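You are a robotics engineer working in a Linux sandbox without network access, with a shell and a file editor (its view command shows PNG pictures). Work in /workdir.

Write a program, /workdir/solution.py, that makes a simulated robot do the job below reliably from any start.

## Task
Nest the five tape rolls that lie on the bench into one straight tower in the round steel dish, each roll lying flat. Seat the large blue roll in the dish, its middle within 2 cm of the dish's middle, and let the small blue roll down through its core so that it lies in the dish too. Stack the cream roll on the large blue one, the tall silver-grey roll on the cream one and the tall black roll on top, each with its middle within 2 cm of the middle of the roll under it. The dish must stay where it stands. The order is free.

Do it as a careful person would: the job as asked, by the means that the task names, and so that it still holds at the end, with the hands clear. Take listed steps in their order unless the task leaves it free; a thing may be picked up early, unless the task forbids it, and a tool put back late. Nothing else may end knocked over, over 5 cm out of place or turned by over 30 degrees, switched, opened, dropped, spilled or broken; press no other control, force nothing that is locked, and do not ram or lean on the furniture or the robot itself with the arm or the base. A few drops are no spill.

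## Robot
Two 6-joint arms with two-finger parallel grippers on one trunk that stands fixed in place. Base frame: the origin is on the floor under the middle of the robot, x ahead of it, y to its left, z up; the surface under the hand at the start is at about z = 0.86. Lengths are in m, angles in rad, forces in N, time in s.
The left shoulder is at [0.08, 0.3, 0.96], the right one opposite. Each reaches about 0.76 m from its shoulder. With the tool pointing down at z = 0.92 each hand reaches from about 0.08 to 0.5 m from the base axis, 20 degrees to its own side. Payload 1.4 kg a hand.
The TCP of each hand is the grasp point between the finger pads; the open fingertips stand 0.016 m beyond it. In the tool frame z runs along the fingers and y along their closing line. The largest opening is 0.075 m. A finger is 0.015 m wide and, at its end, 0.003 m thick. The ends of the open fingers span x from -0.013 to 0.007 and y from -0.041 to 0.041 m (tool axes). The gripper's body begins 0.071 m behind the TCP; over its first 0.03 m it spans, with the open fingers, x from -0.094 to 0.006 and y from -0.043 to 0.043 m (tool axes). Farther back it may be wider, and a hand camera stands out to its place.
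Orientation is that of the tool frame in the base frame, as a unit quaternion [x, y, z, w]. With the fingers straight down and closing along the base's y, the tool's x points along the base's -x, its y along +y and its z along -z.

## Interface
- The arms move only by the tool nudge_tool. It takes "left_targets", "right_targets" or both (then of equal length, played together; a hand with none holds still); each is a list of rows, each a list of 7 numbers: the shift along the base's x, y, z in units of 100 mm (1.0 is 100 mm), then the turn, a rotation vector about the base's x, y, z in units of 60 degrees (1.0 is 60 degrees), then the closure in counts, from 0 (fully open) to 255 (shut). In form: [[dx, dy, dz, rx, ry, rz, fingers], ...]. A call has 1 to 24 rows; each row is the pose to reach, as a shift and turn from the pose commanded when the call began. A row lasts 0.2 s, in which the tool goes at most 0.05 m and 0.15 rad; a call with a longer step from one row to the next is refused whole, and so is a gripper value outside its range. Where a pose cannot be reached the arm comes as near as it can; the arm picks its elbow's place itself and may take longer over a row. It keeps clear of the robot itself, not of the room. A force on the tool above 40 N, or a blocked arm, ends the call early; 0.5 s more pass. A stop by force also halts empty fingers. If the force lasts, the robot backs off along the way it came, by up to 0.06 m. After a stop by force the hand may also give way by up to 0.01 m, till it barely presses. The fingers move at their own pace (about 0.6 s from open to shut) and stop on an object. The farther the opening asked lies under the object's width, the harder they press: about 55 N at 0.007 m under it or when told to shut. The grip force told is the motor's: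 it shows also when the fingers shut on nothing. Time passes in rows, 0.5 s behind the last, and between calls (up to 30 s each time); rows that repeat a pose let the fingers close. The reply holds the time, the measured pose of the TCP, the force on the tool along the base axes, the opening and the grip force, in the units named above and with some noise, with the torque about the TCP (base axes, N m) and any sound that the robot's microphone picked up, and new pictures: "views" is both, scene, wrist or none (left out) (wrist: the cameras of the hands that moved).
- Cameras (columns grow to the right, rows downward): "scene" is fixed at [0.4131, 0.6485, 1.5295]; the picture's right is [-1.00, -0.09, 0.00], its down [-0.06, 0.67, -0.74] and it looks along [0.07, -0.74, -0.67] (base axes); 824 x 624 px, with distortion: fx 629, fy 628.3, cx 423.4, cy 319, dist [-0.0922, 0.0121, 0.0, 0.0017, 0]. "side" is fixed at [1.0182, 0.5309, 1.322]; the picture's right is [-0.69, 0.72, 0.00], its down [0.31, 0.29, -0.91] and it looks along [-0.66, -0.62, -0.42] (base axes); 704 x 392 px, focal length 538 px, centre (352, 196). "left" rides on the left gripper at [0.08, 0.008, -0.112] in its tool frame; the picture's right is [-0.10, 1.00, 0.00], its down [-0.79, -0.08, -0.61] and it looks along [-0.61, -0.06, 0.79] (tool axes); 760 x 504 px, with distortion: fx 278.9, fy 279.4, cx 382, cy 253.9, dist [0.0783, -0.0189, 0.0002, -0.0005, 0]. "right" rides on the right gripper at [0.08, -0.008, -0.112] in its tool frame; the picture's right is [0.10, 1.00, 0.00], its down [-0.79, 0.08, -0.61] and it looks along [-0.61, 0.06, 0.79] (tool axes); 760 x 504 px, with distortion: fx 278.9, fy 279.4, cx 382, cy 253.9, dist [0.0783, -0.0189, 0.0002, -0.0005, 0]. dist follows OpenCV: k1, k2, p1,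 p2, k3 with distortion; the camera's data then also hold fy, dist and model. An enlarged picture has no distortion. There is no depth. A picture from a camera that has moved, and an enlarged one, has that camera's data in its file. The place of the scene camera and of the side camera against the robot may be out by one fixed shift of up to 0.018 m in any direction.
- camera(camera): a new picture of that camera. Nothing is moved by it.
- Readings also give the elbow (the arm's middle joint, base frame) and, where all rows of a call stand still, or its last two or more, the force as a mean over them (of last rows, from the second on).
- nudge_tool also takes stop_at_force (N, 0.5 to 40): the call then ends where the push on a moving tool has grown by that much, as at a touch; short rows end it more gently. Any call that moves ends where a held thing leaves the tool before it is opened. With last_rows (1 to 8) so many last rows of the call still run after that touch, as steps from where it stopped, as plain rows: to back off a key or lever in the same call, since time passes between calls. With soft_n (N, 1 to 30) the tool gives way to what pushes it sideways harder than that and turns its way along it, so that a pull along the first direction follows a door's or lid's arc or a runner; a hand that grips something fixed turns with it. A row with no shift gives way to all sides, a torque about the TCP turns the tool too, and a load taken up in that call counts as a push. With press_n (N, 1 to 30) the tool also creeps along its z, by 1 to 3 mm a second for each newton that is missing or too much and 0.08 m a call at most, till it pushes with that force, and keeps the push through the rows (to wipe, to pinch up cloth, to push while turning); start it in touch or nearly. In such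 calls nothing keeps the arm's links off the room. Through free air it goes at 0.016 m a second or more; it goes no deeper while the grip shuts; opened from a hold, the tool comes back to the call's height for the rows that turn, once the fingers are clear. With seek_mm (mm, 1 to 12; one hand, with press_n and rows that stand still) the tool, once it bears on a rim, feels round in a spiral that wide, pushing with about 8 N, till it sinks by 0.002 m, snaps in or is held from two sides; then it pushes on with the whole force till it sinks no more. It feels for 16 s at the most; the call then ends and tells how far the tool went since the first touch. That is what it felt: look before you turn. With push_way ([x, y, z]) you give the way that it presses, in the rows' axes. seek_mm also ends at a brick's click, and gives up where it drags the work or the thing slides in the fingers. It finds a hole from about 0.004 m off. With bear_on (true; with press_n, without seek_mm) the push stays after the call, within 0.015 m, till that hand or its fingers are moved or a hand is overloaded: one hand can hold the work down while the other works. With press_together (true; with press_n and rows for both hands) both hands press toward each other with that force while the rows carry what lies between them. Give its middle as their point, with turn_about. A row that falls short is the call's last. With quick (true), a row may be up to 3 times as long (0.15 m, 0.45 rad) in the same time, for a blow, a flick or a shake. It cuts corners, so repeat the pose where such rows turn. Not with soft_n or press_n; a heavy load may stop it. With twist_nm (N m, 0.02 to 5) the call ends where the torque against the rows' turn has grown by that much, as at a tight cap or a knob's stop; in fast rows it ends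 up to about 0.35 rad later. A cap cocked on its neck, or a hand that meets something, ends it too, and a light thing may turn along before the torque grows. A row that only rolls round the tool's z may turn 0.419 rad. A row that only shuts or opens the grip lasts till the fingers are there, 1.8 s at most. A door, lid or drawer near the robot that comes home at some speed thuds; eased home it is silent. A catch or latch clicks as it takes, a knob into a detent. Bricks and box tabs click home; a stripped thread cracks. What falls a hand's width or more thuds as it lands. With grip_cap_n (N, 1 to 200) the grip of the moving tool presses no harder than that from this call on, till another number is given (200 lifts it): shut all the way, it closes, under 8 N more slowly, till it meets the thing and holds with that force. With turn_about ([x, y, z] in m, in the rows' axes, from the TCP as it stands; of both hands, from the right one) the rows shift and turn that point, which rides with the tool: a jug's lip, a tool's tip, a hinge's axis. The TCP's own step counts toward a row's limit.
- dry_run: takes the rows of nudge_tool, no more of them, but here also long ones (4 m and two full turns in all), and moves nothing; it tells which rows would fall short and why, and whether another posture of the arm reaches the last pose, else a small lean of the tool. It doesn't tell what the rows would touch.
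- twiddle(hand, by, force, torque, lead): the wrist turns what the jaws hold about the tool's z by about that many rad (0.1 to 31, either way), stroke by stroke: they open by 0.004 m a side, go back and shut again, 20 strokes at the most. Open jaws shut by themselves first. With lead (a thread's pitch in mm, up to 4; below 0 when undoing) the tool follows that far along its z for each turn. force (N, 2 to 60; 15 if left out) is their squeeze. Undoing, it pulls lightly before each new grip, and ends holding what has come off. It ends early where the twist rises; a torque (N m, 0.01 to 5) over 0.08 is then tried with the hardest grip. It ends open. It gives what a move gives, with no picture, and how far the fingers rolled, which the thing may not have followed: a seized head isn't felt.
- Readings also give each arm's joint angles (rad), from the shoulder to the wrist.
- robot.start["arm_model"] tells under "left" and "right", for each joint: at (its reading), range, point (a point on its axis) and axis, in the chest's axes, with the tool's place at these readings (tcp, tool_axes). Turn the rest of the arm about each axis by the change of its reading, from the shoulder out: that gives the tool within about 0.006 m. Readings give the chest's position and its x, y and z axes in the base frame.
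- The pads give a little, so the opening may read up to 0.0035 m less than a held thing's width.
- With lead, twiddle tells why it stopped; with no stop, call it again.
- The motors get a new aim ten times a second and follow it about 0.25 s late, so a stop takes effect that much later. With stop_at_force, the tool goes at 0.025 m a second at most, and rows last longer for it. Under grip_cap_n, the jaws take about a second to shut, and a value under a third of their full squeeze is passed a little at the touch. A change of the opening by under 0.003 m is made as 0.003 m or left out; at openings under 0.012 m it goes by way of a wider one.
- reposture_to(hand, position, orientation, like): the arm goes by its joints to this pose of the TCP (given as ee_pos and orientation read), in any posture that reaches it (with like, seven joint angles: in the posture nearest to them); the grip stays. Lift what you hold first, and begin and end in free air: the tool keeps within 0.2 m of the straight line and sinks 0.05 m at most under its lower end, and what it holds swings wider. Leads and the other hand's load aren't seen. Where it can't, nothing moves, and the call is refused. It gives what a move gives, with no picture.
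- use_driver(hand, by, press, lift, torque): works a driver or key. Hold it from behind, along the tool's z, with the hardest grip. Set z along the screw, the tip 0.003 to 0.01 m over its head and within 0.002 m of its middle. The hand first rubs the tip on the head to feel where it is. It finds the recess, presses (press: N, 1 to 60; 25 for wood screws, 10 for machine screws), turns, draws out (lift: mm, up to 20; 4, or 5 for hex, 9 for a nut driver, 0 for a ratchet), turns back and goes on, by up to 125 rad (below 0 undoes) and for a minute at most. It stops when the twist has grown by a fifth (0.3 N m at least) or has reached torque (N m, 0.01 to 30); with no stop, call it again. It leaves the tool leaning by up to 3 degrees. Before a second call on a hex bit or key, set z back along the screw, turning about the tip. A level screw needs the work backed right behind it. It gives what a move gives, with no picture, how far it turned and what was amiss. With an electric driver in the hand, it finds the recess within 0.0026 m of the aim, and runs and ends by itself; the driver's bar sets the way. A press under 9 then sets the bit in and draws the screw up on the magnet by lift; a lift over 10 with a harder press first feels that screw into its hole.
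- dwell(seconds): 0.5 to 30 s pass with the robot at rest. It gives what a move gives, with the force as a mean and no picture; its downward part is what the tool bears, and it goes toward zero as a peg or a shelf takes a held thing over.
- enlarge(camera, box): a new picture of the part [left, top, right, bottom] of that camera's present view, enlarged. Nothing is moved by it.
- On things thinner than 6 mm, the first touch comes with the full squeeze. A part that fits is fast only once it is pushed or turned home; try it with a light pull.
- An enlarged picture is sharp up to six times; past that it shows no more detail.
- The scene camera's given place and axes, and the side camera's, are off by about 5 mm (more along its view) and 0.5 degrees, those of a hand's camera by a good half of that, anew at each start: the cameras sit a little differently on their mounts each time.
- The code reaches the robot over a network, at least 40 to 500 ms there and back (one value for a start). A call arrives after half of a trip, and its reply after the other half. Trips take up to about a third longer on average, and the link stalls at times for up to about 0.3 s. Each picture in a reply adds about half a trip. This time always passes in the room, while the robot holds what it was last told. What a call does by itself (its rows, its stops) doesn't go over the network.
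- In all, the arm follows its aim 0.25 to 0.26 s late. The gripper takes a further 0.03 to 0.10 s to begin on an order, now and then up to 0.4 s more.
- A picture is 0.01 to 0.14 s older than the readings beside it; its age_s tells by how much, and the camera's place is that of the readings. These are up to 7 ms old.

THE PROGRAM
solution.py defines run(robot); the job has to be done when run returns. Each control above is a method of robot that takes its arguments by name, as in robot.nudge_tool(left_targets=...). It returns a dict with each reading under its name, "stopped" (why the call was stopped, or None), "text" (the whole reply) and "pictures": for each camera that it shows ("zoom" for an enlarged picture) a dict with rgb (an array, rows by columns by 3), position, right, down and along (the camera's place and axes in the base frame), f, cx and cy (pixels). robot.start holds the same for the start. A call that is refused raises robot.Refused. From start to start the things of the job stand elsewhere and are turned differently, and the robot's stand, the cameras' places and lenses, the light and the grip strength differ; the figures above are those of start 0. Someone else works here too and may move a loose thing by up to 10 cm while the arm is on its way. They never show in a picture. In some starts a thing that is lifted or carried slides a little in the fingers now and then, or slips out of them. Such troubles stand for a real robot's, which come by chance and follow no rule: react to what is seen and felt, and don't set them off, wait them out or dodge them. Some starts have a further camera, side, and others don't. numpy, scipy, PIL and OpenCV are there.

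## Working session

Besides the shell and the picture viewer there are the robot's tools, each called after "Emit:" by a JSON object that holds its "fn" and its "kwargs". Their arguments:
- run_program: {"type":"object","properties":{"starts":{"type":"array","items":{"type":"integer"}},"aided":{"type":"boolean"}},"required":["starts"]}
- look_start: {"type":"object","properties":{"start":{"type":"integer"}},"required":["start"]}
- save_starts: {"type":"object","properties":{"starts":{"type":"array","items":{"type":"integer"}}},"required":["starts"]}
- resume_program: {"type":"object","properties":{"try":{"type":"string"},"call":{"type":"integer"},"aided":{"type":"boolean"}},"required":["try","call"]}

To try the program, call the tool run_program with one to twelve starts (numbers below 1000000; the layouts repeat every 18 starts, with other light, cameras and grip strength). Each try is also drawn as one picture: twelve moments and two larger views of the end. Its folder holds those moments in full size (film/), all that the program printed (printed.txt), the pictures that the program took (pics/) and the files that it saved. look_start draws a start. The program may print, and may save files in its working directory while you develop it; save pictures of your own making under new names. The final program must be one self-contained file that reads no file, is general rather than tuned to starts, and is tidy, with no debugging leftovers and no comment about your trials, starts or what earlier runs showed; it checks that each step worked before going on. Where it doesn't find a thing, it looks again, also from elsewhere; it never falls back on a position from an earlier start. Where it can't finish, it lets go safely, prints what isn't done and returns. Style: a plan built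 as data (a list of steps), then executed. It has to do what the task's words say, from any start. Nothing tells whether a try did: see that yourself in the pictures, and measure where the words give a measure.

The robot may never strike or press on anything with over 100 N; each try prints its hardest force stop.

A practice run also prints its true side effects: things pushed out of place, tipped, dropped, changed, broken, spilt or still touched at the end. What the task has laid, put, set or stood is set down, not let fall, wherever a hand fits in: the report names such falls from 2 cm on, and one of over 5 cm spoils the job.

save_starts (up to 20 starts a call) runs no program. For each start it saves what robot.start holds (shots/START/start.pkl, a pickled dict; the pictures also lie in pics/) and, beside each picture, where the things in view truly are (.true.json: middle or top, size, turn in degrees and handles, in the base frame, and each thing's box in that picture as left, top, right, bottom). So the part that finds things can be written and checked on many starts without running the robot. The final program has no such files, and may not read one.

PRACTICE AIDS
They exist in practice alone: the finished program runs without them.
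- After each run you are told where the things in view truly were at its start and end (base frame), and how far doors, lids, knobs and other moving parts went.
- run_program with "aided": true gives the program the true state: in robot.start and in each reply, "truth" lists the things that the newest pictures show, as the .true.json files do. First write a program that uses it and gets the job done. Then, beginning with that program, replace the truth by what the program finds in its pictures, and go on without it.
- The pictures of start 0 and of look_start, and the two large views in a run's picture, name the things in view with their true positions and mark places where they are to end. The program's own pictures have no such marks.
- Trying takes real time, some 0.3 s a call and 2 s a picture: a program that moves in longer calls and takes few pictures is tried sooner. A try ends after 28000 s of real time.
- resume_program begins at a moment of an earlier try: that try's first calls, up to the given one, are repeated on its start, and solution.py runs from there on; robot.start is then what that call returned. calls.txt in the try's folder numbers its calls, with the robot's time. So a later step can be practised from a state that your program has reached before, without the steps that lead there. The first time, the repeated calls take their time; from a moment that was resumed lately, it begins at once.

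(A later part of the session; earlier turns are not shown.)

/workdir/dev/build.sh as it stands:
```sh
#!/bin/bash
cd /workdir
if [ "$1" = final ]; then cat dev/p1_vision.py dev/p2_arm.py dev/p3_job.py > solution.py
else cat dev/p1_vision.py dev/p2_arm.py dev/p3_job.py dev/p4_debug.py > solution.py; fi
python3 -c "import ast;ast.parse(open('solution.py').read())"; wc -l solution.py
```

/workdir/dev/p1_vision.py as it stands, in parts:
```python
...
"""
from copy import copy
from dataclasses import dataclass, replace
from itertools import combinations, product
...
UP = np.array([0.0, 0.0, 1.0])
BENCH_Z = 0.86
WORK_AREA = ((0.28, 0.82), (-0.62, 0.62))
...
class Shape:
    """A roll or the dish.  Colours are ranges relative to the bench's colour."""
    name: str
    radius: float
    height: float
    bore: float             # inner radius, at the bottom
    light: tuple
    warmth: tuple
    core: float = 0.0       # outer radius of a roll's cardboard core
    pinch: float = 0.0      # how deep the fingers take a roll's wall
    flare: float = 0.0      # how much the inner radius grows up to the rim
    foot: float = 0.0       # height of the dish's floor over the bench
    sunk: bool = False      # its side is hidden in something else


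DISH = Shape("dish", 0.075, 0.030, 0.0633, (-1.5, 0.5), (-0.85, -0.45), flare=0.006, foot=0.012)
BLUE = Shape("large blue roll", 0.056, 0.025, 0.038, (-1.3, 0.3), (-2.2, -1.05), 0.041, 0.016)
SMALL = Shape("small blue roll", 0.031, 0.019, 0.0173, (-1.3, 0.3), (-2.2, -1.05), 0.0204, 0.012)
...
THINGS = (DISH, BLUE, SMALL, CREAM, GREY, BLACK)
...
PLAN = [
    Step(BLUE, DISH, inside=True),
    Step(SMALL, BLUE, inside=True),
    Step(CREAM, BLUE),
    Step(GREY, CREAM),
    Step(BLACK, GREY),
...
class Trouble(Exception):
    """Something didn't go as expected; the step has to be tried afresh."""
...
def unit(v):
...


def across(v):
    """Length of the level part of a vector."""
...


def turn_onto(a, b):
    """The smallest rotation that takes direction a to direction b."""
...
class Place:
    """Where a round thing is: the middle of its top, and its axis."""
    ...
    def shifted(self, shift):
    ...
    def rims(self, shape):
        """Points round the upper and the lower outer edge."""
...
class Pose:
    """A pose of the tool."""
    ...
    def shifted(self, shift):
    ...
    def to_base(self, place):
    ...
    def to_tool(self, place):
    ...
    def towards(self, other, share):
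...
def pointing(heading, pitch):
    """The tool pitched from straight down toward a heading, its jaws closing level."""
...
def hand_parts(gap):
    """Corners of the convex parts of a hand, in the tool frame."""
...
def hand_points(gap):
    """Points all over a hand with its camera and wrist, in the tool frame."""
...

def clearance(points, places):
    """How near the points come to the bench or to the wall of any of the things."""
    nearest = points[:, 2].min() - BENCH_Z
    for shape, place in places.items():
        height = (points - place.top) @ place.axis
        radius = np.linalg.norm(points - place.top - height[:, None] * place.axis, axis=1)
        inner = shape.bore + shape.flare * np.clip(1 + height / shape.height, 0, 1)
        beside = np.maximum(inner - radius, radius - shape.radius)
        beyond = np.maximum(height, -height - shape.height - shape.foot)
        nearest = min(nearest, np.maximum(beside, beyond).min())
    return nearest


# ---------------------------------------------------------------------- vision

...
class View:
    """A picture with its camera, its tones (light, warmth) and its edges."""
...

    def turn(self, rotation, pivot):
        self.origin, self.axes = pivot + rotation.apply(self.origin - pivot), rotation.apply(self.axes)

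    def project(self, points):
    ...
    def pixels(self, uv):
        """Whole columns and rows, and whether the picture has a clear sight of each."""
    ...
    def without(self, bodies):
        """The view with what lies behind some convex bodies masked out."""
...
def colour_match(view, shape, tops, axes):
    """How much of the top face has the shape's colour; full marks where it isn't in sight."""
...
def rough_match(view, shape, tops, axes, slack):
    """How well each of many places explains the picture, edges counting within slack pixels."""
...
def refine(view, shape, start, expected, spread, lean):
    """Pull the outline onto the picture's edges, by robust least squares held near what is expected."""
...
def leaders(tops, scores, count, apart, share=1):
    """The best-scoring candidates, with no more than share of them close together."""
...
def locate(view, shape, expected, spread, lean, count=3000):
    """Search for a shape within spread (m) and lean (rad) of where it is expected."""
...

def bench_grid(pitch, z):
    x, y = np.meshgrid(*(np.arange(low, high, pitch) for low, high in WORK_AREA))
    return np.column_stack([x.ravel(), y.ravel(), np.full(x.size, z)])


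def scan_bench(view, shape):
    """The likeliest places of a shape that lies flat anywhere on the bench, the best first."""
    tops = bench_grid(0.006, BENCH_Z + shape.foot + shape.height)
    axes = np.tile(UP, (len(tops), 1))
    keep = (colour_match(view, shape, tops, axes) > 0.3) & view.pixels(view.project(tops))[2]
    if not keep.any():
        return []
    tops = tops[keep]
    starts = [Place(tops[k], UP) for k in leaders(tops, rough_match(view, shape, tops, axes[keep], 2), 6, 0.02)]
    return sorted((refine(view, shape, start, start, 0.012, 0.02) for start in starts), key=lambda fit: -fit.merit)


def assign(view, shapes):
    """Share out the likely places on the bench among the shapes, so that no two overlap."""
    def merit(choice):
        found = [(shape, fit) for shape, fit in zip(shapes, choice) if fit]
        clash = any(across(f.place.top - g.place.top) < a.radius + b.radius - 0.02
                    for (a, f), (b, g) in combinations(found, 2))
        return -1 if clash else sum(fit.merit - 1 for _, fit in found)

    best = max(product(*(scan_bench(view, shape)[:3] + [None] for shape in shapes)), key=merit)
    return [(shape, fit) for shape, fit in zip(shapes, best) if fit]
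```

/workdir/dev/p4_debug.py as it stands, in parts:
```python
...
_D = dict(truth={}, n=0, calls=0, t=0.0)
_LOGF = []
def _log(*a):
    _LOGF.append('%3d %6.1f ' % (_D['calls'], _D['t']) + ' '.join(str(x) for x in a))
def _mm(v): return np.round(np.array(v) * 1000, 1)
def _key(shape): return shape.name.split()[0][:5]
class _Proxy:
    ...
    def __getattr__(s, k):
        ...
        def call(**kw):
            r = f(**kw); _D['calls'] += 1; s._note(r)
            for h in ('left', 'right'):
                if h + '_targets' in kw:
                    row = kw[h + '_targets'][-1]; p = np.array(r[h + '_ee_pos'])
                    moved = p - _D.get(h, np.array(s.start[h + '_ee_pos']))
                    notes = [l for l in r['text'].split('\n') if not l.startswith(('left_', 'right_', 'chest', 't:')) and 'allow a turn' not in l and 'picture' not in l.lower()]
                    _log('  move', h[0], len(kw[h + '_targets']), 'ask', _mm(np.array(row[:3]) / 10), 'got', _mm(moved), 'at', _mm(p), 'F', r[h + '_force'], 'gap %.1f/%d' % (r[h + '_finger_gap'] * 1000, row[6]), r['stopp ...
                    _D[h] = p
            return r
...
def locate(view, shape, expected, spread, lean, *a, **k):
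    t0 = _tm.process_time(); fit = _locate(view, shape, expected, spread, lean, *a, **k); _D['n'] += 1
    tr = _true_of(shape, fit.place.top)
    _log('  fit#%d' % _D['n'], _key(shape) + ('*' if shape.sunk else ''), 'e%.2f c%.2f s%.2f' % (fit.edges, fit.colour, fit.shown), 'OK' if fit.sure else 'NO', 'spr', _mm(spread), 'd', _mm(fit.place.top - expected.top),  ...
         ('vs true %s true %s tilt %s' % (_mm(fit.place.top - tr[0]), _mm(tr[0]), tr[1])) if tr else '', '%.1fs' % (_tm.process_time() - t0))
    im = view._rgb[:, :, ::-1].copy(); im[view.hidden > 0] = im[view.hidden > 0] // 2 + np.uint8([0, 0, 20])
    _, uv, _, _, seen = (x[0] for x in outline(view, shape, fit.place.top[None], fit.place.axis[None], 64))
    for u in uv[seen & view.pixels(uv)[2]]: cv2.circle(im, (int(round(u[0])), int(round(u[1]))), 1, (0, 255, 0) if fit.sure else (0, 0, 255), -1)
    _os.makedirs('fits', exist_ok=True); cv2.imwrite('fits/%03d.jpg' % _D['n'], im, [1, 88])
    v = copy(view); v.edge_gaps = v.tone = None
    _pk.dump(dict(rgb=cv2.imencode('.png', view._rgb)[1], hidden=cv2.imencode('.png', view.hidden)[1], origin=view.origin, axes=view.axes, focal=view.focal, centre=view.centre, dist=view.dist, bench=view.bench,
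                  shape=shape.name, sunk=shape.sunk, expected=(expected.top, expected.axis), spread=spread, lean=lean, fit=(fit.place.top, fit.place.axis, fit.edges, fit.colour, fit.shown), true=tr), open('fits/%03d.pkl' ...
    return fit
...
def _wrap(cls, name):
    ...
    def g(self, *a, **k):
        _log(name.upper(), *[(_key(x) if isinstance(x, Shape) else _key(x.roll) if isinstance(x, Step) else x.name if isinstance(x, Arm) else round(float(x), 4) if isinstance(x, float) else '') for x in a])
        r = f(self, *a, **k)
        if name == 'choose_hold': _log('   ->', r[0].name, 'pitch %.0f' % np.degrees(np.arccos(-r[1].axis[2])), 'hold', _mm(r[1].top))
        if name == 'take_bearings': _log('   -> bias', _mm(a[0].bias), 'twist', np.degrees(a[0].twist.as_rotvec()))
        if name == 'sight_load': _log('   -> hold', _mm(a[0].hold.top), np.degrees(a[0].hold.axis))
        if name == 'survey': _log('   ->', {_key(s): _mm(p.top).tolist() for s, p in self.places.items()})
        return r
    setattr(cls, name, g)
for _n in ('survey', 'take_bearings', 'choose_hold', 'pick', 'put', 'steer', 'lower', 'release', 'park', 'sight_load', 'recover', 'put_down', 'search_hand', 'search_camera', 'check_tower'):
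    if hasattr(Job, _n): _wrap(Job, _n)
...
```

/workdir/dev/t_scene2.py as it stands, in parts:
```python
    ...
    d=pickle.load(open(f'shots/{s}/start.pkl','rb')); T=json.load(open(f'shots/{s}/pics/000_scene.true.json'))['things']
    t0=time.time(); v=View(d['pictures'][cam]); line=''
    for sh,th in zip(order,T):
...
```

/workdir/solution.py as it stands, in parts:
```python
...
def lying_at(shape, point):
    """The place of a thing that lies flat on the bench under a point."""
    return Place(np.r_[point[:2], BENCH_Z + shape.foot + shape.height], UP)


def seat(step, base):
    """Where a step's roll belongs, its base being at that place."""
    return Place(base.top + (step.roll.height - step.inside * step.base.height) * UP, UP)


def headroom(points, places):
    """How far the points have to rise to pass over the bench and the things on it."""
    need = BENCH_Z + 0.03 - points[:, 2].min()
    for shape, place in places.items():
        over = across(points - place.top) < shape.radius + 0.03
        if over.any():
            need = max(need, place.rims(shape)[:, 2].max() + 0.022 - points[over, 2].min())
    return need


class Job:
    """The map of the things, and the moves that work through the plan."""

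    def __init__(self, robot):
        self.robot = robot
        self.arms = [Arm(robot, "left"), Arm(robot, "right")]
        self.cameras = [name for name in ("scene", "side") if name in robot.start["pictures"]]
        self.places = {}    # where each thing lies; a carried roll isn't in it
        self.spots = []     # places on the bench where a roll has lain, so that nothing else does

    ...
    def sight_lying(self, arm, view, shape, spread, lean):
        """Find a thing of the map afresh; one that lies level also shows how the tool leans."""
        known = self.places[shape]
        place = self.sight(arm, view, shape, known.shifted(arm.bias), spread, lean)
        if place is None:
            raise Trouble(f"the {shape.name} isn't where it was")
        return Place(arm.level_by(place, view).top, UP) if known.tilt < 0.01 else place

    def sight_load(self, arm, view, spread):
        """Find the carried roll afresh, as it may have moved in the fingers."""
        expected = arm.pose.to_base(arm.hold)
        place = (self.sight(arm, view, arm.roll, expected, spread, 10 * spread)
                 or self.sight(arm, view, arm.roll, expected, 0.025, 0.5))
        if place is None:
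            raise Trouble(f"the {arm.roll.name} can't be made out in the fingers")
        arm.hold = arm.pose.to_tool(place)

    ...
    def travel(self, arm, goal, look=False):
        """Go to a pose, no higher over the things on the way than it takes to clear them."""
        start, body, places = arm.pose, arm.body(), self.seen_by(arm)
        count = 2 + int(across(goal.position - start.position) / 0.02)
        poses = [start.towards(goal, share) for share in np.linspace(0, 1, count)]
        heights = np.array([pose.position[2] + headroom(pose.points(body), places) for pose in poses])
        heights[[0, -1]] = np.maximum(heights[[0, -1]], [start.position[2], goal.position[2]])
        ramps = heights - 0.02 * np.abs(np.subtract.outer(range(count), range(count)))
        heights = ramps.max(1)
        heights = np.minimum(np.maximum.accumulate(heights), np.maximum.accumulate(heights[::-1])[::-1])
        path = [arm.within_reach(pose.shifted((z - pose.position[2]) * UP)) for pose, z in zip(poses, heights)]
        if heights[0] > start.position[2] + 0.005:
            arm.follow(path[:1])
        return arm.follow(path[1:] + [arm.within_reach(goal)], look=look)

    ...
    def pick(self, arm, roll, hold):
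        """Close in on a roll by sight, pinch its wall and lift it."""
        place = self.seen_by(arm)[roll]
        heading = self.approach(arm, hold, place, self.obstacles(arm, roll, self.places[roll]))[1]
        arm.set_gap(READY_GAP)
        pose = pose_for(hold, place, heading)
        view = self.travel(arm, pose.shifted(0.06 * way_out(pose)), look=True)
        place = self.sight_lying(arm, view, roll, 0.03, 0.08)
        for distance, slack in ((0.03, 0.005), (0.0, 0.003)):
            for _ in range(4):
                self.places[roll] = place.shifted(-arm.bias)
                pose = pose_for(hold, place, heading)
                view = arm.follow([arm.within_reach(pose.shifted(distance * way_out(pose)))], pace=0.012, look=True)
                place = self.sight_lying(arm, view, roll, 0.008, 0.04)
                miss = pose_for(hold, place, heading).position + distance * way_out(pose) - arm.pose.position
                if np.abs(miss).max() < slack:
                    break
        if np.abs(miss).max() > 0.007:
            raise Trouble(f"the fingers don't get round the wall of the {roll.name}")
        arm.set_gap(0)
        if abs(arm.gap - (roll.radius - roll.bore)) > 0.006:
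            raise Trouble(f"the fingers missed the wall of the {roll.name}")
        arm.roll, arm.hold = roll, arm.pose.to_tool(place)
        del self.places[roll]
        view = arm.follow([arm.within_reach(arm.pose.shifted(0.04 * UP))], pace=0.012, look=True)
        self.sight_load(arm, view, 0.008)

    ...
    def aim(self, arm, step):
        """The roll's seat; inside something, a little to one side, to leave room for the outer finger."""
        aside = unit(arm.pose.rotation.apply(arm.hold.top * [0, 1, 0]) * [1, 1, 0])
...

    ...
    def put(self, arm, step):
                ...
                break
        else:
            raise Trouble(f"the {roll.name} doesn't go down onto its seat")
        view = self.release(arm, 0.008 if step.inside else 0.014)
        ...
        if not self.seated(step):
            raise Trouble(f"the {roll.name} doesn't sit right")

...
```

```bash
cd /workdir; cat > dev/p2_arm.py <<'E'


# -------------------------------------------------------------------- the arms

FULL_GAP = 0.075


class Arm:
    """One arm.  Its pose is the reading, put right by what its camera has seen of things on the map."""

    def __init__(self, robot, name):
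        self.robot, self.name = robot, name
        self.twist = Rot.identity()     # from the tool as read to the tool as it is
        self.bias = np.zeros(3)         # from the map to the readings
        self.oriented = False           # whether it has learnt these two
        self.closure = 0
        self.roll = self.hold = None    # what it carries, and where that is in the tool frame
        self.take_readings(robot.start)
        joints = np.array(robot.start["arm_model"][name]["point"]) + robot.start["chest position"]
        self.base = joints[0] * [1, 1, 0]
        self.shoulder = across(joints[1] - joints[0]), joints[1][2]
        self.links = np.linalg.norm(joints[3] - joints[1]), np.linalg.norm(joints[4] - joints[3])

    def take_readings(self, reply):
        self.reading = Pose(np.array(reply[f"{self.name}_ee_pos"]), Rot.from_quat(reply[f"{self.name}_orientation"]))
        self.gap = reply[f"{self.name}_finger_gap"]

    @property
    def pose(self):
        return Pose(self.reading.position - self.bias, self.reading.rotation * self.twist)

    @property
    def load(self):
        """The place of the carried roll."""
        return self.pose.to_base(self.hold)

    @property
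    def pinching(self):
        return self.gap > 0.005

    def heading(self, point):
        return np.arctan2(*(point - self.base)[1::-1])

    def spare_reach(self, pose):
        """How far a pose is within the arm's reach (m); an angle to a joint's end counts a tenth."""
        tool = (pose.rotation * self.twist.inv()).as_matrix()
        wrist = pose.position + self.bias + tool @ [-0.044, 0, -0.1663] - self.base
        ahead = unit(wrist * [1, 1, 0])
        forward, upward = tool[:, 2] @ ahead, tool[2, 2]
        droop = np.pi - np.arctan2(forward, -upward)
        out = across(wrist) - 0.074 * np.sin(droop) - self.shoulder[0]
        up = wrist[2] - 0.074 * np.cos(droop) - self.shoulder[1]
        upper, fore = self.links
        span = np.hypot(out, up)
        forearm = np.arctan2(out, up) + np.arccos(np.clip((span ** 2 + fore ** 2 - upper ** 2) / (2 * span * fore), -1, 1))
        roll = np.arccos(np.clip(tool[:, 0] @ (np.cos(droop) * ahead - np.sin(droop) * UP), -1, 1))
        angles = 1.77 - (droop - forearm), 1.29 + (droop - forearm), 2.05 - roll, np.hypot(forward, upward) - 0.2
        return min(upper + fore - span, span - 0.15, 0.1 * min(angles))

    def within_reach(self, pose):
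        """The pose, drawn back toward the shoulder if it is too far off."""
        back = unit((self.base - pose.position) * [1, 1, 0]) * 0.002
        for _ in range(40):
            if self.spare_reach(pose) > 0.003 or self.spare_reach(pose.shifted(back)) < self.spare_reach(pose):
                break
            pose = pose.shifted(back)
        return pose

    def follow(self, poses, pace=0.03, look=False):
        """Move through the poses, by pace (m) a row at most; with look, return the hand camera's view."""
        path = [self.pose]
        for pose in poses:
            last = path[-1]
            rows = max(np.linalg.norm(pose.position - last.position) / pace,
                       (pose.rotation * last.rotation.inv()).magnitude() / min(0.12, 6 * pace))
            rows = max(1, int(np.ceil(rows)))
            path += [last.towards(pose, k / rows) for k in range(1, rows + 1)]
        path[-1:] = [path[-2].towards(path[-1], share) for share in (0.6, 0.9, 1, 1)]
        for k in range(0, len(path) - 1, 24):
            start, last_call = path[k], k + 25 >= len(path)
            rows = [[*map(float, (pose.position - start.position) * 10),
                     *map(float, (pose.rotation * start.rotation.inv()).as_rotvec() * 3 / np.pi), self.closure]
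                    for pose in path[k + 1:k + 25]]
            reply = self.robot.nudge_tool(**{f"{self.name}_targets": rows},
                                          views="wrist" if look and last_call else "none")
            self.take_readings(reply)
            if reply["stopped"]:
                raise Trouble(f"the {self.name} arm was stopped: {reply['stopped']}")
            if self.roll and not self.pinching:
                raise Trouble(f"the {self.roll.name} left the fingers")
        return self.view(reply["pictures"][self.name]) if look else None

    def move(self, pose, pace=0.012):
        """A short, slow move, as far as the reach allows; returns the hand camera's view."""
        return self.follow([self.within_reach(pose)], pace, look=True)

    def set_gap(self, gap):
        self.closure = int(np.clip(round(255 * (1 - gap / FULL_GAP)), 0, 255))
        self.follow([self.pose] * 2)

    def view(self, picture):
        view = View(picture)
        view.carry(self.reading, self.pose)
        return view.without([self.pose.points(part) for part in hand_parts(self.gap)])

    def level_by(self, view, place):
        """Learn the tool's true lean from a thing that lies level; puts the view and the thing's place right."""
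        before = self.pose
        self.twist = self.reading.rotation.inv() * turn_onto(place.axis, UP) * before.rotation
        view.carry(before, self.pose)
        return Place(self.pose.to_base(before.to_tool(place)).top, UP)

    def body(self):
        """Points all over the hand and its load, in the tool frame."""
        points = hand_points(self.gap)
        return np.vstack([points, self.hold.rims(self.roll)]) if self.roll else points


def wall_pinch(roll, pitch, side):
    """Where a roll is in the tool frame when the fingers, at that pitch, pinch its wall squarely."""
    sin, cos = np.sin(pitch), np.cos(pitch)
    corner = 0.016 * sin - 0.006 * cos
    back = corner - roll.pinch * np.tan(pitch)
    front = corner + 0.012 * cos + max(roll.pinch - 0.012 * sin, 0) * max(np.tan(np.radians(42) - pitch), 0)
    inner = np.sqrt(max(roll.bore ** 2 - ((front - back) / 2) ** 2, 0))
    top = np.array([(front + back) / 2, side * (roll.radius + inner) / 2, roll.pinch - 0.016 * cos - 0.006 * sin])
    return Pose(np.zeros(3), pointing(0, pitch)).to_tool(Place(top, UP))


def pose_for(hold, place, heading):
    """The tool's pose, facing a heading, at which what it holds comes to a place."""
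    rotation = turn_onto(hold.axis, -UP)
    facing = np.cross(rotation.apply([0, 1, 0]), UP)
    rotation = Rot.from_euler("ZY", [heading, np.pi]) * Rot.from_euler("z", -np.arctan2(facing[1], facing[0])) * rotation
    rotation = turn_onto(UP, place.axis) * rotation
    return Pose(place.top - rotation.apply(hold.top), rotation)


def slantwise(pose):
    """The direction between straight up and back along the fingers."""
    return unit(1.5 * UP - pose.rotation.apply(UP))
E
cat > dev/p3_job.py <<'E'


# --------------------------------------------------------------------- the map

def lying_at(shape, point):
    """The place of a thing that lies flat on the bench under a point."""
    return Place(np.r_[point[:2], BENCH_Z + shape.foot + shape.height], UP)


def seat(step, base):
    """Where a step's roll belongs, its base being at that place."""
    return Place(base.top + (step.roll.height - step.inside * step.base.height) * UP, UP)


def covering(shape, place, places):
    """The rolls that lie over a thing, the highest first."""
    above = [roll for roll, other in places.items() if roll not in (DISH, shape)
             and across(other.top - place.top) < shape.radius + roll.radius - 0.02 and other.top[2] > place.top[2] + 0.01]
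    return sorted(above, key=lambda roll: -places[roll].top[2])


def headroom(points, places):
    """How far the points have to rise to pass over the bench and the things on it."""
    need = BENCH_Z + 0.03 - points[:, 2].min()
    for shape, place in places.items():
        over = across(points - place.top) < shape.radius + 0.03
        if over.any():
            need = max(need, place.rims(shape)[:, 2].max() + 0.022 - points[over, 2].min())
    return need


def sight(view, shape, expected, places, spread, lean, count=3000):
    """Where a view shows a thing, allowing for what the other things hide of it; or None."""
    rolls = {roll: place for roll, place in places.items() if roll not in (DISH, shape)}
    if shape is DISH:
        sunk = any(across(place.top - expected.top) < 0.04 and place.top[2] < expected.top[2] for place in rolls.values())
    else:
        sunk = DISH in places and across(places[DISH].top - expected.top) < 0.04 and expected.top[2] < places[DISH].top[2] + 0.008
    farthest = across(expected.top - view.origin) + 0.04
    view = view.without([place.rims(roll) for roll, place in rolls.items()
                         if place.top[2] > expected.top[2] + 0.008 and across(place.top - view.origin) < farthest])
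    fit = locate(view, replace(shape, sunk=sunk), expected, spread, lean, count)
    return fit.place if fit.sure else None


class Survey:
    """A search for all the things, in one view after another."""

    def __init__(self, robot, last):
        self.robot, self.last = robot, dict(last)
        self.found = {}

    @property
    def missing(self):
        return [shape for shape in THINGS if shape not in self.found]

    def search(self, view, camera=None):
        """Look for what is missing; a fixed camera is asked for enlargements."""
        on_bench = assign(view, self.missing, self.found)
        self.find_dish(view, camera, on_bench.get(DISH))
        rolls = [shape for shape in self.missing if shape is not DISH]
        for roll in sorted(rolls, key=lambda roll: -self.last[roll].top[2] if roll in self.last else 0):
            last = self.last.get(roll)
            if last and covering(roll, last, self.found) and across(last.top - self.last[DISH].top) < 0.03:
                self.found[roll] = last
                continue
            for guess in self.guesses(view, roll, on_bench.get(roll)):
                place = self.examine(view, camera, roll, guess, self.found)
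                if place:
                    self.found[roll] = self.settled(roll, place)
                    break

    def find_dish(self, view, camera, on_bench):
        """Find the dish, take its contents along if it has moved, and set the view's height by it."""
        last = self.last.get(DISH)
        contents = {shape: place for shape, place in self.last.items() if last and across(place.top - last.top) < 0.06}
        for guess in filter(None, (last, on_bench)):
            moved = {shape: place.shifted((guess.top - last.top) * [1, 1, 0]) for shape, place in contents.items()}
            place = self.examine(view, camera, DISH, guess, moved)
            if place:
                dish = self.found.setdefault(DISH, lying_at(DISH, place.top))
                view.origin = view.origin + dish.top - place.top
                self.last.update({shape: place.shifted(dish.top - last.top) for shape, place in contents.items()})
                return

    def guesses(self, view, roll, on_bench):
        """Where a roll may be: where it last was, flat on the bench, or leaning on something near by."""
        last = self.last.get(roll)
        yield from filter(None, (last, on_bench))
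        for near in filter(None, (last, self.found.get(DISH)) if last else ()):
            middle = lying_at(roll, near.top).shifted(0.04 * UP)
            place = sight(view, roll, middle, {}, np.array([0.12, 0.12, 0.05]), 0.6, 60000)
            if place:
                yield place

    def examine(self, view, camera, shape, guess, places):
        if camera:
            half = view.size / 7
            middle = np.clip(view.project(guess.top), half, view.size - half)
            reply = self.robot.enlarge(camera=camera, box=[int(v) for v in np.r_[middle - half, middle + half]])
            origin, view = view.origin, View(reply["pictures"]["zoom"], 2, view.bench)
            view.origin = origin
        return sight(view, shape, guess, places, 0.02, 0.08)

    def settled(self, roll, place):
        """The place as already known where the sighting agrees with it; flat on the bench if it is about so."""
        last, flat = self.last.get(roll), lying_at(roll, place.top)
        if place.tilt < 0.08 and place.top[2] < flat.top[2] + (0.008 if DISH in self.found else 0.03):
            return flat
        if last and np.abs(place.top - last.top).max() < 0.007 and np.linalg.norm(place.axis - last.axis) < 0.05:
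            return last
        return place


# --------------------------------------------------------------------- the job

PITCHES = np.radians(np.arange(20, 66, 5))
TURNS = np.radians(np.arange(-45, 46, 15))
SETBACKS = 12


class Job:
    """The map of the things, and the moves that work through the plan."""

    def __init__(self, robot):
        self.robot = robot
        self.arms = [Arm(robot, "left"), Arm(robot, "right")]
        self.places = {}    # where each thing lies; a carried roll isn't in it
        self.lost = {}      # where things that aren't on the map were last
        self.spots = []     # where a roll has lain on the bench, so that nothing strange does

    def seated(self, step):
        if step.roll not in self.places or step.base not in self.places:
            return False
        place = self.places[step.roll]
        miss = place.top - seat(step, self.places[step.base]).top
        return across(miss) < 0.014 and abs(miss[2]) < 0.007 and place.tilt < 0.08

    # ------------------------------------------------------------------ looking

    def survey(self):
        """Map all things afresh: by the fixed cameras, and what they miss by the hand cameras."""
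        survey = Survey(self.robot, {**self.lost, **self.places})
        for camera in ("scene", "side"):
            if survey.missing and camera in self.robot.start["pictures"]:
                survey.search(View(self.robot.camera(camera=camera)["pictures"][camera]), camera)
        for arm in self.arms:
            for heading in np.array([0.2, -0.3, -0.8]) * np.sign(arm.base[1]):
                if survey.missing:
                    position = arm.base + [0.28 * np.cos(heading), 0.28 * np.sin(heading), BENCH_Z + 0.2]
                    survey.search(self.travel(arm, Pose(position, pointing(heading, 0.45)), look=True))
            self.park(arm)
        self.places = survey.found
        self.lost = {shape: survey.last[shape] for shape in survey.missing if shape in survey.last}

    def sight_lying(self, arm, view, shape, spread, lean):
        """Where the hand camera shows a thing of the map, or None.  A level one also shows how the tool leans."""
        known = self.places[shape]
        place = sight(view, shape, known, {**self.places, arm.roll: arm.load} if arm.roll else self.places, spread, lean)
        return arm.level_by(view, place) if place and known.tilt < 0.01 else place

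    def sight_roll(self, arm, view, roll, spread, lean):
        """Find a roll of the map afresh."""
        place = self.sight_lying(arm, view, roll, spread, lean)
        if place is None:
            raise Trouble(f"the {roll.name} isn't where it was")
        self.places[roll] = place

    def sight_base(self, arm, view, base, spread, lean):
        """Set the arm's readings right by a part of the tower; tells whether it was seen."""
        place = self.sight_lying(arm, view, base, spread, lean)
        if place:
            arm.bias = arm.bias + place.top - self.places[base].top
        return place is not None

    def sight_load(self, arm, view):
        """Find the carried roll afresh, as it may have moved in the fingers."""
        place = (sight(view, arm.roll, arm.load, self.places, 0.006, 0.08)
                 or sight(view, arm.roll, arm.load, self.places, 0.025, 0.5, 20000))
        if place is None:
            raise Trouble(f"the {arm.roll.name} can't be made out in the fingers")
        arm.hold = arm.pose.to_tool(place)

    def take_bearings(self, arm):
        """Learn how an arm's readings stand to the map, from a look at the top of the tower."""
        shape = (covering(DISH, self.places[DISH], self.places) + [DISH])[0]
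        top = self.places[shape].top
        back = 0.09 * unit((arm.base - top) * [1, 1, 0])
        view = self.travel(arm, Pose(top + back + 0.06 * UP, pointing(arm.heading(top), 0.45)), look=True)
        arm.oriented = self.sight_base(arm, view, shape, 0.035, 0.1)
        if not arm.oriented:
            raise Trouble(f"the {shape.name} isn't where it was")

    # ----------------------------------------------------------------- planning

    def approach(self, arm, roll, hold, place):
        """The best way to have a hold on a roll at a place: its merit, and the heading (None if there is no way)."""
        hand, options = hand_points(roll.wall + 0.01), [(-1.0, None)]
        others = {shape: other for shape, other in self.places.items() if shape is not roll}
        for turn in TURNS:
            heading = arm.heading(place.top) + turn
            pose = pose_for(hold, place, heading)
            reach = min(arm.spare_reach(pose.shifted(shift)) for shift in (0, 0.015 * UP, 0.035 * slantwise(pose)))
            if reach > -0.004:
                room = clearances(pose.points(hand), others)
                if room.min() > -0.008:
                    options.append((min(reach, 0.016) + np.minimum(room - 0.012, 0).sum() - 0.004 * turn ** 2, heading))
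        return max(options, key=lambda option: option[0])

    def choose_hold(self, roll, goal, arms):
        """The arm, and the hold on a roll, that serve best both where it lies and at its goal; or None."""
        options = []
        for arm, pitch, side in product(arms, PITCHES, (-1, 1)):
            hold = wall_pinch(roll, pitch, side)
            merit = sum(self.approach(arm, roll, hold, place)[0] for place in (self.places[roll], goal))
            options.append((merit - 0.012 * abs(pitch - 0.5), arm, hold))
        merit, arm, hold = max(options, key=lambda option: option[0])
        return (arm, hold) if merit > -0.5 else None

    def free_spots(self, roll):
        """Places on the bench where a roll can be put down."""
        spots = [lying_at(roll, point) for shape, point in self.spots if shape.radius > roll.radius - 0.003]
        return [spot for spot in spots if all(across(spot.top - place.top) > roll.radius + shape.radius + 0.003
                                              for shape, place in self.places.items())]

    # ------------------------------------------------------------------- moving

    def travel(self, arm, goal, look=False):
        """Go to a pose, no higher over the things on the way than it takes to clear them."""
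        start, body = arm.pose, arm.body()
        count = 2 + int(across(goal.position - start.position) / 0.02)
        poses = [start.towards(goal, share) for share in np.linspace(0, 1, count)]
        heights = np.array([pose.position[2] + headroom(pose.points(body), self.places) for pose in poses])
        heights[[0, -1]] = np.maximum(heights[[0, -1]], [start.position[2], goal.position[2]])
        heights = (heights - 0.02 * np.abs(np.subtract.outer(range(count), range(count)))).max(1)
        heights = np.minimum(np.maximum.accumulate(heights), np.maximum.accumulate(heights[::-1])[::-1])
        path = [arm.within_reach(pose.shifted((z - pose.position[2]) * UP)) for pose, z in zip(poses, heights)]
        for _ in range(2):
            if arm.pose.position[2] < heights[0] - 0.008:
                arm.follow(path[:1], pace=0.015)
        return arm.follow(path[1:] + [arm.within_reach(goal)], look=look)

    def park(self, arm):
        rest = Pose(arm.base + [0.19, 0, BENCH_Z + 0.11], pointing(0, 0.2))
        if across(rest.position - arm.pose.position) > 0.04:
            self.travel(arm, rest)

    def pick(self, arm, roll, hold):
        """Close in on a roll by sight, pinch its wall and lift it."""
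        heading = self.approach(arm, roll, hold, self.places[roll])[1]
        arm.set_gap(roll.wall + 0.02)
        pose = pose_for(hold, self.places[roll], heading)
        self.sight_roll(arm, self.travel(arm, pose.shifted(0.065 * slantwise(pose)), look=True), roll, 0.03, 0.08)
        for height, slack in ((roll.pinch + 0.016, 0.005), (0.0, 0.003)):
            for _ in range(4):
                view = arm.move(pose_for(hold, self.places[roll], heading).shifted(height * UP))
                self.sight_roll(arm, view, roll, 0.008, 0.04)
                miss = pose_for(hold, self.places[roll], heading).position + height * UP - arm.pose.position
                if across(miss) < slack and abs(miss[2]) < slack + 0.2 * height:
                    break
        if np.abs(miss).max() > 0.007:
            raise Trouble(f"the fingers don't get round the wall of the {roll.name}")
        arm.set_gap(0)
        if abs(arm.gap - roll.wall) > 0.006:
            raise Trouble(f"the fingers missed the wall of the {roll.name}")
        place = self.places.pop(roll)
        if place.tilt < 0.01 and place.top[2] < BENCH_Z + roll.height + 0.01:
            self.spots.append((roll, place.top))
        arm.roll, arm.hold = roll, arm.pose.to_tool(place)
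        self.sight_load(arm, arm.move(arm.pose.shifted(0.04 * UP)))

    def aim(self, arm, step):
        """The roll's seat; inside something, a little to one side, to leave room for the outer finger."""
        aside = unit(arm.pose.rotation.apply(arm.hold.top * [0, 1, 0]) * [1, 1, 0])
        return seat(step, self.places[step.base]).shifted(0.0025 * step.inside * aside)

    def steer(self, arm, step, heading, height):
        """Bring the carried roll to a height over its seat, by sight of both."""
        for _ in range(5):
            view = arm.move(pose_for(arm.hold, self.aim(arm, step).shifted(height * UP), heading))
            self.sight_load(arm, view)
            self.sight_base(arm, view, step.base, 0.005, 0.03)
            miss = self.aim(arm, step).top + height * UP - arm.load.top
            if across(miss) < (0.002 if step.inside else 0.004) and abs(miss[2]) < 0.008:
                break

    def lower(self, arm, pose):
        """Go down to a pose, and on until the load stands on something; returns the view from there."""
        arm.follow([pose], pace=0.006)
        for _ in range(8):
            before = arm.pose
            view = arm.move(before.shifted(-0.004 * UP))
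            if before.position[2] - arm.pose.position[2] < 0.0015:
                break
        return view

    def release(self, arm, play):
        """Open the fingers by some play, draw them out of the roll and see how it lies."""
        roll = arm.roll
        self.places[roll], arm.roll = Place(arm.load.top, UP), None
        arm.set_gap(arm.gap + play)
        out = arm.pose.shifted((roll.pinch + 0.035) * UP)
        arm.follow([arm.within_reach(out)], pace=0.008)
        view = arm.move(out.shifted(0.025 * slantwise(out)))
        place = sight(view, roll, self.places[roll], self.places, 0.015, 0.15)
        if place is None:
            raise Trouble(f"the {roll.name} isn't where it was put")
        self.places[roll] = place if place.tilt > 0.06 else Place(place.top, UP)

    def put(self, arm, step):
        """Carry the roll over its base, let it down onto its seat and let go."""
        roll, entry = step.roll, step.base.height * step.inside
        for _ in range(3):
            heading = self.approach(arm, roll, arm.hold, self.aim(arm, step))[1]
            if heading is None:
                raise Trouble(f"the {roll.name} can't be seated as it is held")
            over = self.aim(arm, step).shifted((entry + 0.038) * UP)
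            view = self.travel(arm, pose_for(arm.hold, over, heading), look=True)
            self.sight_load(arm, view)
            if not self.sight_base(arm, view, step.base, 0.025, 0.06):
                raise Trouble(f"the {step.base.name} isn't where it was")
            for height in (0.022, 0.01, -0.008) if step.inside else (0.018,):
                self.steer(arm, step, heading, entry + height)
            self.sight_load(arm, self.lower(arm, pose_for(arm.hold, self.aim(arm, step), heading)))
            miss = arm.load.top - self.aim(arm, step).top
            if miss[2] < 0.005 and across(miss) < 0.009:
                self.release(arm, 0.007 if step.inside else 0.014)
                if not self.seated(step):
                    raise Trouble(f"the {roll.name} doesn't sit right")
                return
        raise Trouble(f"the {roll.name} doesn't go down onto its seat")

    def put_down(self, arm, spots):
        """Set the carried roll down on the bench, at the best of some spots."""
        options = [(*self.approach(arm, arm.roll, arm.hold, spot), spot) for spot in spots]
        _, heading, spot = max(options, key=lambda option: option[0] - 0.01 * across(option[2].top - arm.load.top))
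        heading = arm.heading(spot.top) if heading is None else heading
        self.travel(arm, pose_for(arm.hold, spot.shifted(0.035 * UP), heading))
        self.lower(arm, arm.within_reach(pose_for(arm.hold, spot, heading)))
        self.release(arm, 0.014)

    # ------------------------------------------------------------ the whole job

    def take(self, roll, goal):
        """Pick a roll up in a way that suits its goal; returns the arm, or None if there is no such way."""
        choice = self.choose_hold(roll, goal, self.arms)
        if choice is None:
            return None
        arm, hold = choice
        for other in self.arms:
            if other is not arm:
                self.park(other)
        if not arm.oriented:
            self.take_bearings(arm)
            return self.take(roll, goal)
        self.pick(arm, roll, hold)
        return arm

    def set_aside(self, roll):
        """Move a roll to a free spot on the bench, as near to the dish as may be."""
        for spot in sorted(self.free_spots(roll), key=lambda spot: across(spot.top - self.places[DISH].top)):
            arm = self.take(roll, spot)
            if arm:
                return self.put_down(arm, [spot])
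        raise Trouble(f"no hand can take the {roll.name} anywhere")

    def advance(self, step):
        """Do a step, or first move a roll that is in its way."""
        for shape in (step.roll, step.base):
            if shape not in self.places:
                raise Trouble(f"the {shape.name} is nowhere to be seen")
        others = {shape: place for shape, place in self.places.items() if shape is not step.roll}
        in_the_way = covering(step.roll, self.places[step.roll], others) + covering(step.base, self.places[step.base], others)
        arm = None if in_the_way else self.take(step.roll, seat(step, self.places[step.base]))
        if arm:
            self.put(arm, step)
        else:
            self.set_aside((in_the_way + [step.roll])[0])

    def clear_hands(self):
        """Put down or let go of whatever is held, and draw both hands back."""
        for arm in self.arms:
            if arm.roll and arm.pinching:
                self.put_down(arm, self.free_spots(arm.roll) or [lying_at(arm.roll, arm.load.top)])
            if arm.roll:
                self.lost[arm.roll], arm.roll = arm.load, None
            if arm.closure == 255:
                arm.set_gap(arm.gap + 0.012)
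            if arm.pose.position[2] < BENCH_Z + 0.07:
                arm.follow([arm.within_reach(arm.pose.shifted(0.08 * UP))])
            self.park(arm)

    def execute(self, plan):
        """Work through the plan, with a fresh survey after each setback and at the end; returns what is left."""
        for _ in range(SETBACKS):
            try:
                self.clear_hands()
                self.survey()
                if all(map(self.seated, plan)):
                    return []
                for _ in range(3 * len(plan)):
                    step = next((step for step in plan if not self.seated(step)), None)
                    if step is None:
                        break
                    self.advance(step)
            except (Trouble, self.robot.Refused) as trouble:
                print(f"Setback: {trouble}.")
        with suppress(Trouble, self.robot.Refused):
            self.clear_hands()
        return [step for step in plan if not self.seated(step)]


def run(robot):
    left = Job(robot).execute(PLAN)
    for step in left:
        print(f"Not done: the {step.roll.name} isn't seated {'in' if step.inside else 'on'} the {step.base.name}.")
    if not left:
        print("The tower stands in the dish.")
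E
python3 - <<'E'
p='/workdir/dev/p1_vision.py'; s=open(p).read()
s=s.replace('from copy import copy\n','from contextlib import suppress\nfrom copy import copy\n')
s=s.replace('''    sunk: bool = False      # its side is hidden in something else
''','''    sunk: bool = False      # a roll whose side is hidden in the dish, or the dish with its floor hidden

    @property
    def wall(self):
        return self.radius - self.bore
''')
s=s.replace('DISH = Shape("dish", 0.075, 0.030, 0.0633, (-1.5, 0.5), (-0.85, -0.45), flare=0.006, foot=0.012)','DISH = Shape("dish", 0.075, 0.029, 0.0635, (-1.5, 0.5), (-0.85, -0.45), flare=0.006, foot=0.013)')
s=s.replace('''    def turn(self, rotation, pivot):
        self.origin, self.axes = pivot + rotation.apply(self.origin - pivot), rotation.apply(self.axes)
''','''    def carry(self, old, new):
        """Move the camera as if it rode on a tool that goes from one pose to another."""
        turn = new.rotation * old.rotation.inv()
        self.origin, self.axes = new.position + turn.apply(self.origin - old.position), turn.apply(self.axes)
''')
a=s.index('def clearance('); b=s.index('# ---------------------------------------------------------------------- vision')
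s=s[:a]+'''def clearances(points, places):
    """How near the points come to the bench and to the wall of each of the things."""
    nearest = [points[:, 2].min() - BENCH_Z]
    for shape, place in places.items():
        height = (points - place.top) @ place.axis
        radius = np.linalg.norm(points - place.top - height[:, None] * place.axis, axis=1)
        inner = shape.bore + shape.flare * np.clip(1 + height / shape.height, 0, 1)
        beside = np.maximum(inner - radius, radius - shape.radius)
        beyond = np.maximum(height, -height - shape.height - shape.foot)
        nearest.append(np.maximum(beside, beyond).min())
    return np.array(nearest)


'''+s[b:]
a=s.index('def bench_grid(')
s=s[:a]+'''def scan_bench(view, shape):
    """The likeliest places of a shape that lies flat anywhere on the bench, the best first."""
    x, y = np.meshgrid(*(np.arange(low, high, 0.006) for low, high in WORK_AREA))
    tops = np.column_stack([x.ravel(), y.ravel(), np.full(x.size, BENCH_Z + shape.foot + shape.height)])
    axes = np.tile(UP, (len(tops), 1))
    keep = (colour_match(view, shape, tops, axes) > 0.3) & view.pixels(view.project(tops))[2]
    if not keep.any():
        return []
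    tops = tops[keep]
    starts = [Place(tops[k], UP) for k in leaders(tops, rough_match(view, shape, tops, axes[keep], 2), 6, 0.02)]
    return sorted((refine(view, shape, start, start, 0.012, 0.02) for start in starts), key=lambda fit: -fit.merit)


def assign(view, shapes, taken):
    """Share out the likely places on the bench among the shapes, so that none overlaps another or one taken."""
    def merit(fits):
        places = [*taken.items(), *((shape, fit.place) for shape, fit in zip(shapes, fits) if fit)]
        clash = any(across(p.top - q.top) < a.radius + b.radius - 0.02 and b not in taken
                    for (a, p), (b, q) in combinations(places, 2))
        return -1 if clash else sum(fit.merit - 1 for fit in fits if fit)

    best = max(product(*(scan_bench(view, shape)[:3] + [None] for shape in shapes)), key=merit)
    return {shape: fit.place for shape, fit in zip(shapes, best) if fit}
'''
s=s.replace('(-1.3, 0.3), (-2.2, -1.05)','(-2.0, 0.3), (-2.2, -1.05)')
open(p,'w').write(s)
p='/workdir/dev/p4_debug.py'; s=open(p).read()
s=s.replace("if name == 'choose_hold':","if name == 'choose_hold' and r:")
s=s.replace("if name == 'sight_load': _log('   -> hold', _mm(a[0].hold.top), np.degrees(a[0].hold.axis))","if name == 'sight_load': _LOGF[-1] += ' hold %s %s' % (_mm(a[0].hold.top), np.degrees([np.arctan2(-a[0].hold.axis[0], -a[0].hold.axis[2]), a[0].hold.axis[1]]))")
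s=s.replace("        _log(name.upper(),","        if name not in ('sight_load', 'park'): _log(name.upper(),")
s=s.replace("'recover', 'put_down', 'search_hand', 'search_camera', 'check_tower'","'clear_hands', 'put_down', 'set_aside'")
s=s.replace("def _mm(v): return np.round(np.array(v) * 1000, 1)","def _mm(v): return '[' + ' '.join('%.0f' % x for x in np.atleast_1d(v) * 1000) + ']'")
s=s.replace("_mm(p.top).tolist()","_mm(p.top)")
s=s.replace("'F', r[h + '_force'], ","'F%.0f' % np.linalg.norm(r[h + '_force']), ")
s=s.replace(", 'at', _mm(p)",", 'z%.0f' % (p[2] * 1000)")
s=s.replace("'spr', _mm(spread), ","").replace(", '%.1fs' % (_tm.process_time() - t0))",")").replace("'vs true %s true %s tilt %s'","'err %s T%s t%s'")
s=s.replace("'%3d %6.1f ' % (_D['calls'], _D['t'])","'%d ' % _D['calls']")
open(p,'w').write(s)
E
dev/build.sh
```

```text
1075 solution.py
```

Emit:
{"fn": "run_program", "kwargs": {"starts": [0,1], "aided": true}}

```text
start 0: the program ran to its end; ended at 677 s after 285 calls; force stops 0; side effects: none; picture: runs/006_start0/film.png
truly, at the start (base frame, m): masking tape middle [0.469, -0.22, 0.872], turned -84.0 degrees; screw dish middle [0.529, 0.066, 0.881], turned -74.0 degrees; insulating tape middle [0.649, -0.248, 0.869], turned -144.0 degrees; masking tape middle [0.466, 0.264, 0.872], turned -89.0 degrees; duct tape middle [0.61, 0.28, 0.884], turned -90.0 degrees; duct tape middle [0.542, -0.375, 0.884], turned -81.0 degrees; 3 x 10 mm flange screw middle [0.735, -0.173, 0.863], turned 41.0 degrees; push rivet middle [0.724, -0.144, 0.863], turned -37.0 degrees; wire basket middle [0.535, 0.59, 0.897], turned -90.0 degrees; drip tray middle [0.535, 0.59, 0.868], turned -90.0 degrees; 3 x 6 mm countersunk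 screw middle [0.698, -0.073, 0.862], turned 124.0 degrees; 3 x 8 mm tapping screw middle [0.706, -0.075, 0.862], turned -160.0 degrees; 3 x 6 mm tapping screw middle [0.703, -0.066, 0.862], turned -22.0 degrees; 3.5 x 10 mm tapping screw middle [0.717, -0.079, 0.862], turned 167.0 degrees; universal joint middle [0.756, -0.141, 0.867], turned 86.0 degrees; 3 x 8 mm tapping screw middle [0.702, -0.048, 0.862], turned 169.0 degrees
truly, at the end (base frame, m): masking tape middle [0.533, 0.064, 0.886], turned -44.0 degrees; screw dish middle [0.529, 0.066, 0.881], turned -74.0 degrees; insulating tape middle [0.532, 0.07, 0.883], turned -148.0 degrees; masking tape middle [0.534, 0.061, 0.911], turned -98.0 degrees; duct tape middle [0.533, 0.061, 0.948], turned -129.0 degrees; duct tape middle [0.533, 0.06, 0.996], turned -12.0 degrees
truly, parts that move: joint cross turns from -40 (shut) to 40 (open) degrees: -30.9 at the start, -30.9 to -30.9 on the way, -30.9 at the end; joint yoke turns from -40 (shut) to 40 (open) degrees: 2.2 at the start, 2.2 to 2.2 on the way, 2.2 at the end; bath start key slides from 0 (shut) to 2 (open) mm: -0 at the start, -0 to -0 on the way, -0 at the end; bath timer turns from -45 (shut) to 45 (open) degrees: 0 at the start, 0 to 0 on the way, 0 at the end; bath lid turns from 0 (shut) to 100 (open) degrees: -0 at the start, -0 to -0 on the way, -0 at the end
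Setback: the small blue roll can't be seated as it is held.
Setback: the small blue roll isn't where it was.
Setback: the small blue roll can't be made out in the fingers.
Setback: the small blue roll can't be made out in the fingers.
Setback: the left arm was stopped: stopped in row 6 (left hand): the held thing left the tool; the commanded pose is now the measured one.
The tower stands in the dish.

start 1: the program ran to its end; ended at 759 s after 330 calls; force stops 0; side effects: none; picture: runs/006_start1/film.png
truly, at the start (base frame, m): masking tape middle [0.477, -0.072, 0.872], turned -84.0 degrees; screw dish middle [0.518, 0.163, 0.881], turned -17.0 degrees; insulating tape middle [0.618, -0.034, 0.869], turned -98.0 degrees; masking tape middle [0.475, 0.326, 0.872], turned -4.0 degrees; duct tape middle [0.61, 0.38, 0.884], turned -90.0 degrees; duct tape middle [0.517, -0.343, 0.884], turned 82.0 degrees; drive pulley middle [0.7, 0.235, 0.867], turned -90.0 degrees; felt oil applicator middle [0.48, -0.61, 0.886], turned -90.0 degrees; brass gear middle [0.73, 0.29, 0.866], turned -90.0 degrees; sponge middle [0.71, 0.43, 0.876]; stripped tape transport middle [0.715, 0.15, 0.868], turned -87.0 degrees; input selector middle [0.725, -0.47, 0.891], turned to -55.0 degrees (shut -55.0, open 55.0); nylon pinion middle [0.76, 0.225, 0.866], turned -90.0 degrees; flat screwdriver middle [0.675, -0.58, 0.875], turned -87.0 degrees; 3 x 6 mm tapping screw middle [0.708, 0.064, 0.862], turned -98.0 degrees; 3 x 8 mm tapping screw middle [0.702, 0.052, 0.862], turned 169.0 degrees
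truly, at the end (base frame, m): masking tape middle [0.523, 0.161, 0.886], turned -67.0 degrees; screw dish middle [0.518, 0.163, 0.881], turned -17.0 degrees; insulating tape middle [0.522, 0.167, 0.883], turned -86.0 degrees; masking tape middle [0.481, -0.064, 0.872], turned -74.0 degrees; duct tape middle [0.493, 0.316, 0.884], turned -103.0 degrees; duct tape middle [0.517, -0.343, 0.884], turned 82.0 degrees; felt oil applicator middle [0.48, -0.61, 0.886], turned -90.0 degrees
truly, parts that move: input selector turns from -55 (shut) to 55 (open) degrees: -55 at the start, -55 to -55 on the way, -55 at the end; volume knob turns from -135 (shut) to 135 (open) degrees: -135 at the start, -135 to -135 on the way, -135 at the end; bath start key slides from 0 (shut) to 2 (open) mm: -0 at the start, -0 to -0 on the way, -0 at the end; bath lid turns from 0 (shut) to 100 (open) degrees: -0 at the start, -0 to -0 on the way, -0 at the end; bath timer turns from -45 (shut) to 45 (open) degrees: 0 at the start, 0 to 0 on the way, 0 at the end
Setback: the large blue roll can't be seated as it is held.
Setback: the left arm was stopped: stopped in row 6 (left hand): the held thing left the tool; the commanded pose is now the measured one.
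Setback: the left arm was stopped: stopped in row 6 (left hand): the held thing left the tool; the commanded pose is now the measured one.
Setback: the large blue roll can't be seated as it is held.
Setback: the large blue roll isn't where it was put.
Setback: the silver-grey roll can't be made out in the fingers.
Setback: the cream roll isn't where it was.
Setback: the silver-grey roll isn't where it was put.
Setback: the silver-grey roll can't be made out in the fingers.
Setback: the cream roll can't be made out in the fingers.
Setback: the fingers don't get round the wall of the large blue roll.
Setback: the fingers don't get round the wall of the large blue roll.
Not done: the large blue roll isn't seated in the dish.
Not done: the small blue roll isn't seated in the large blue roll.
Not done: the cream roll isn't seated on the large blue roll.
Not done: the silver-grey roll isn't seated on the cream roll.
Not done: the black roll isn't seated on the silver-grey roll.
```

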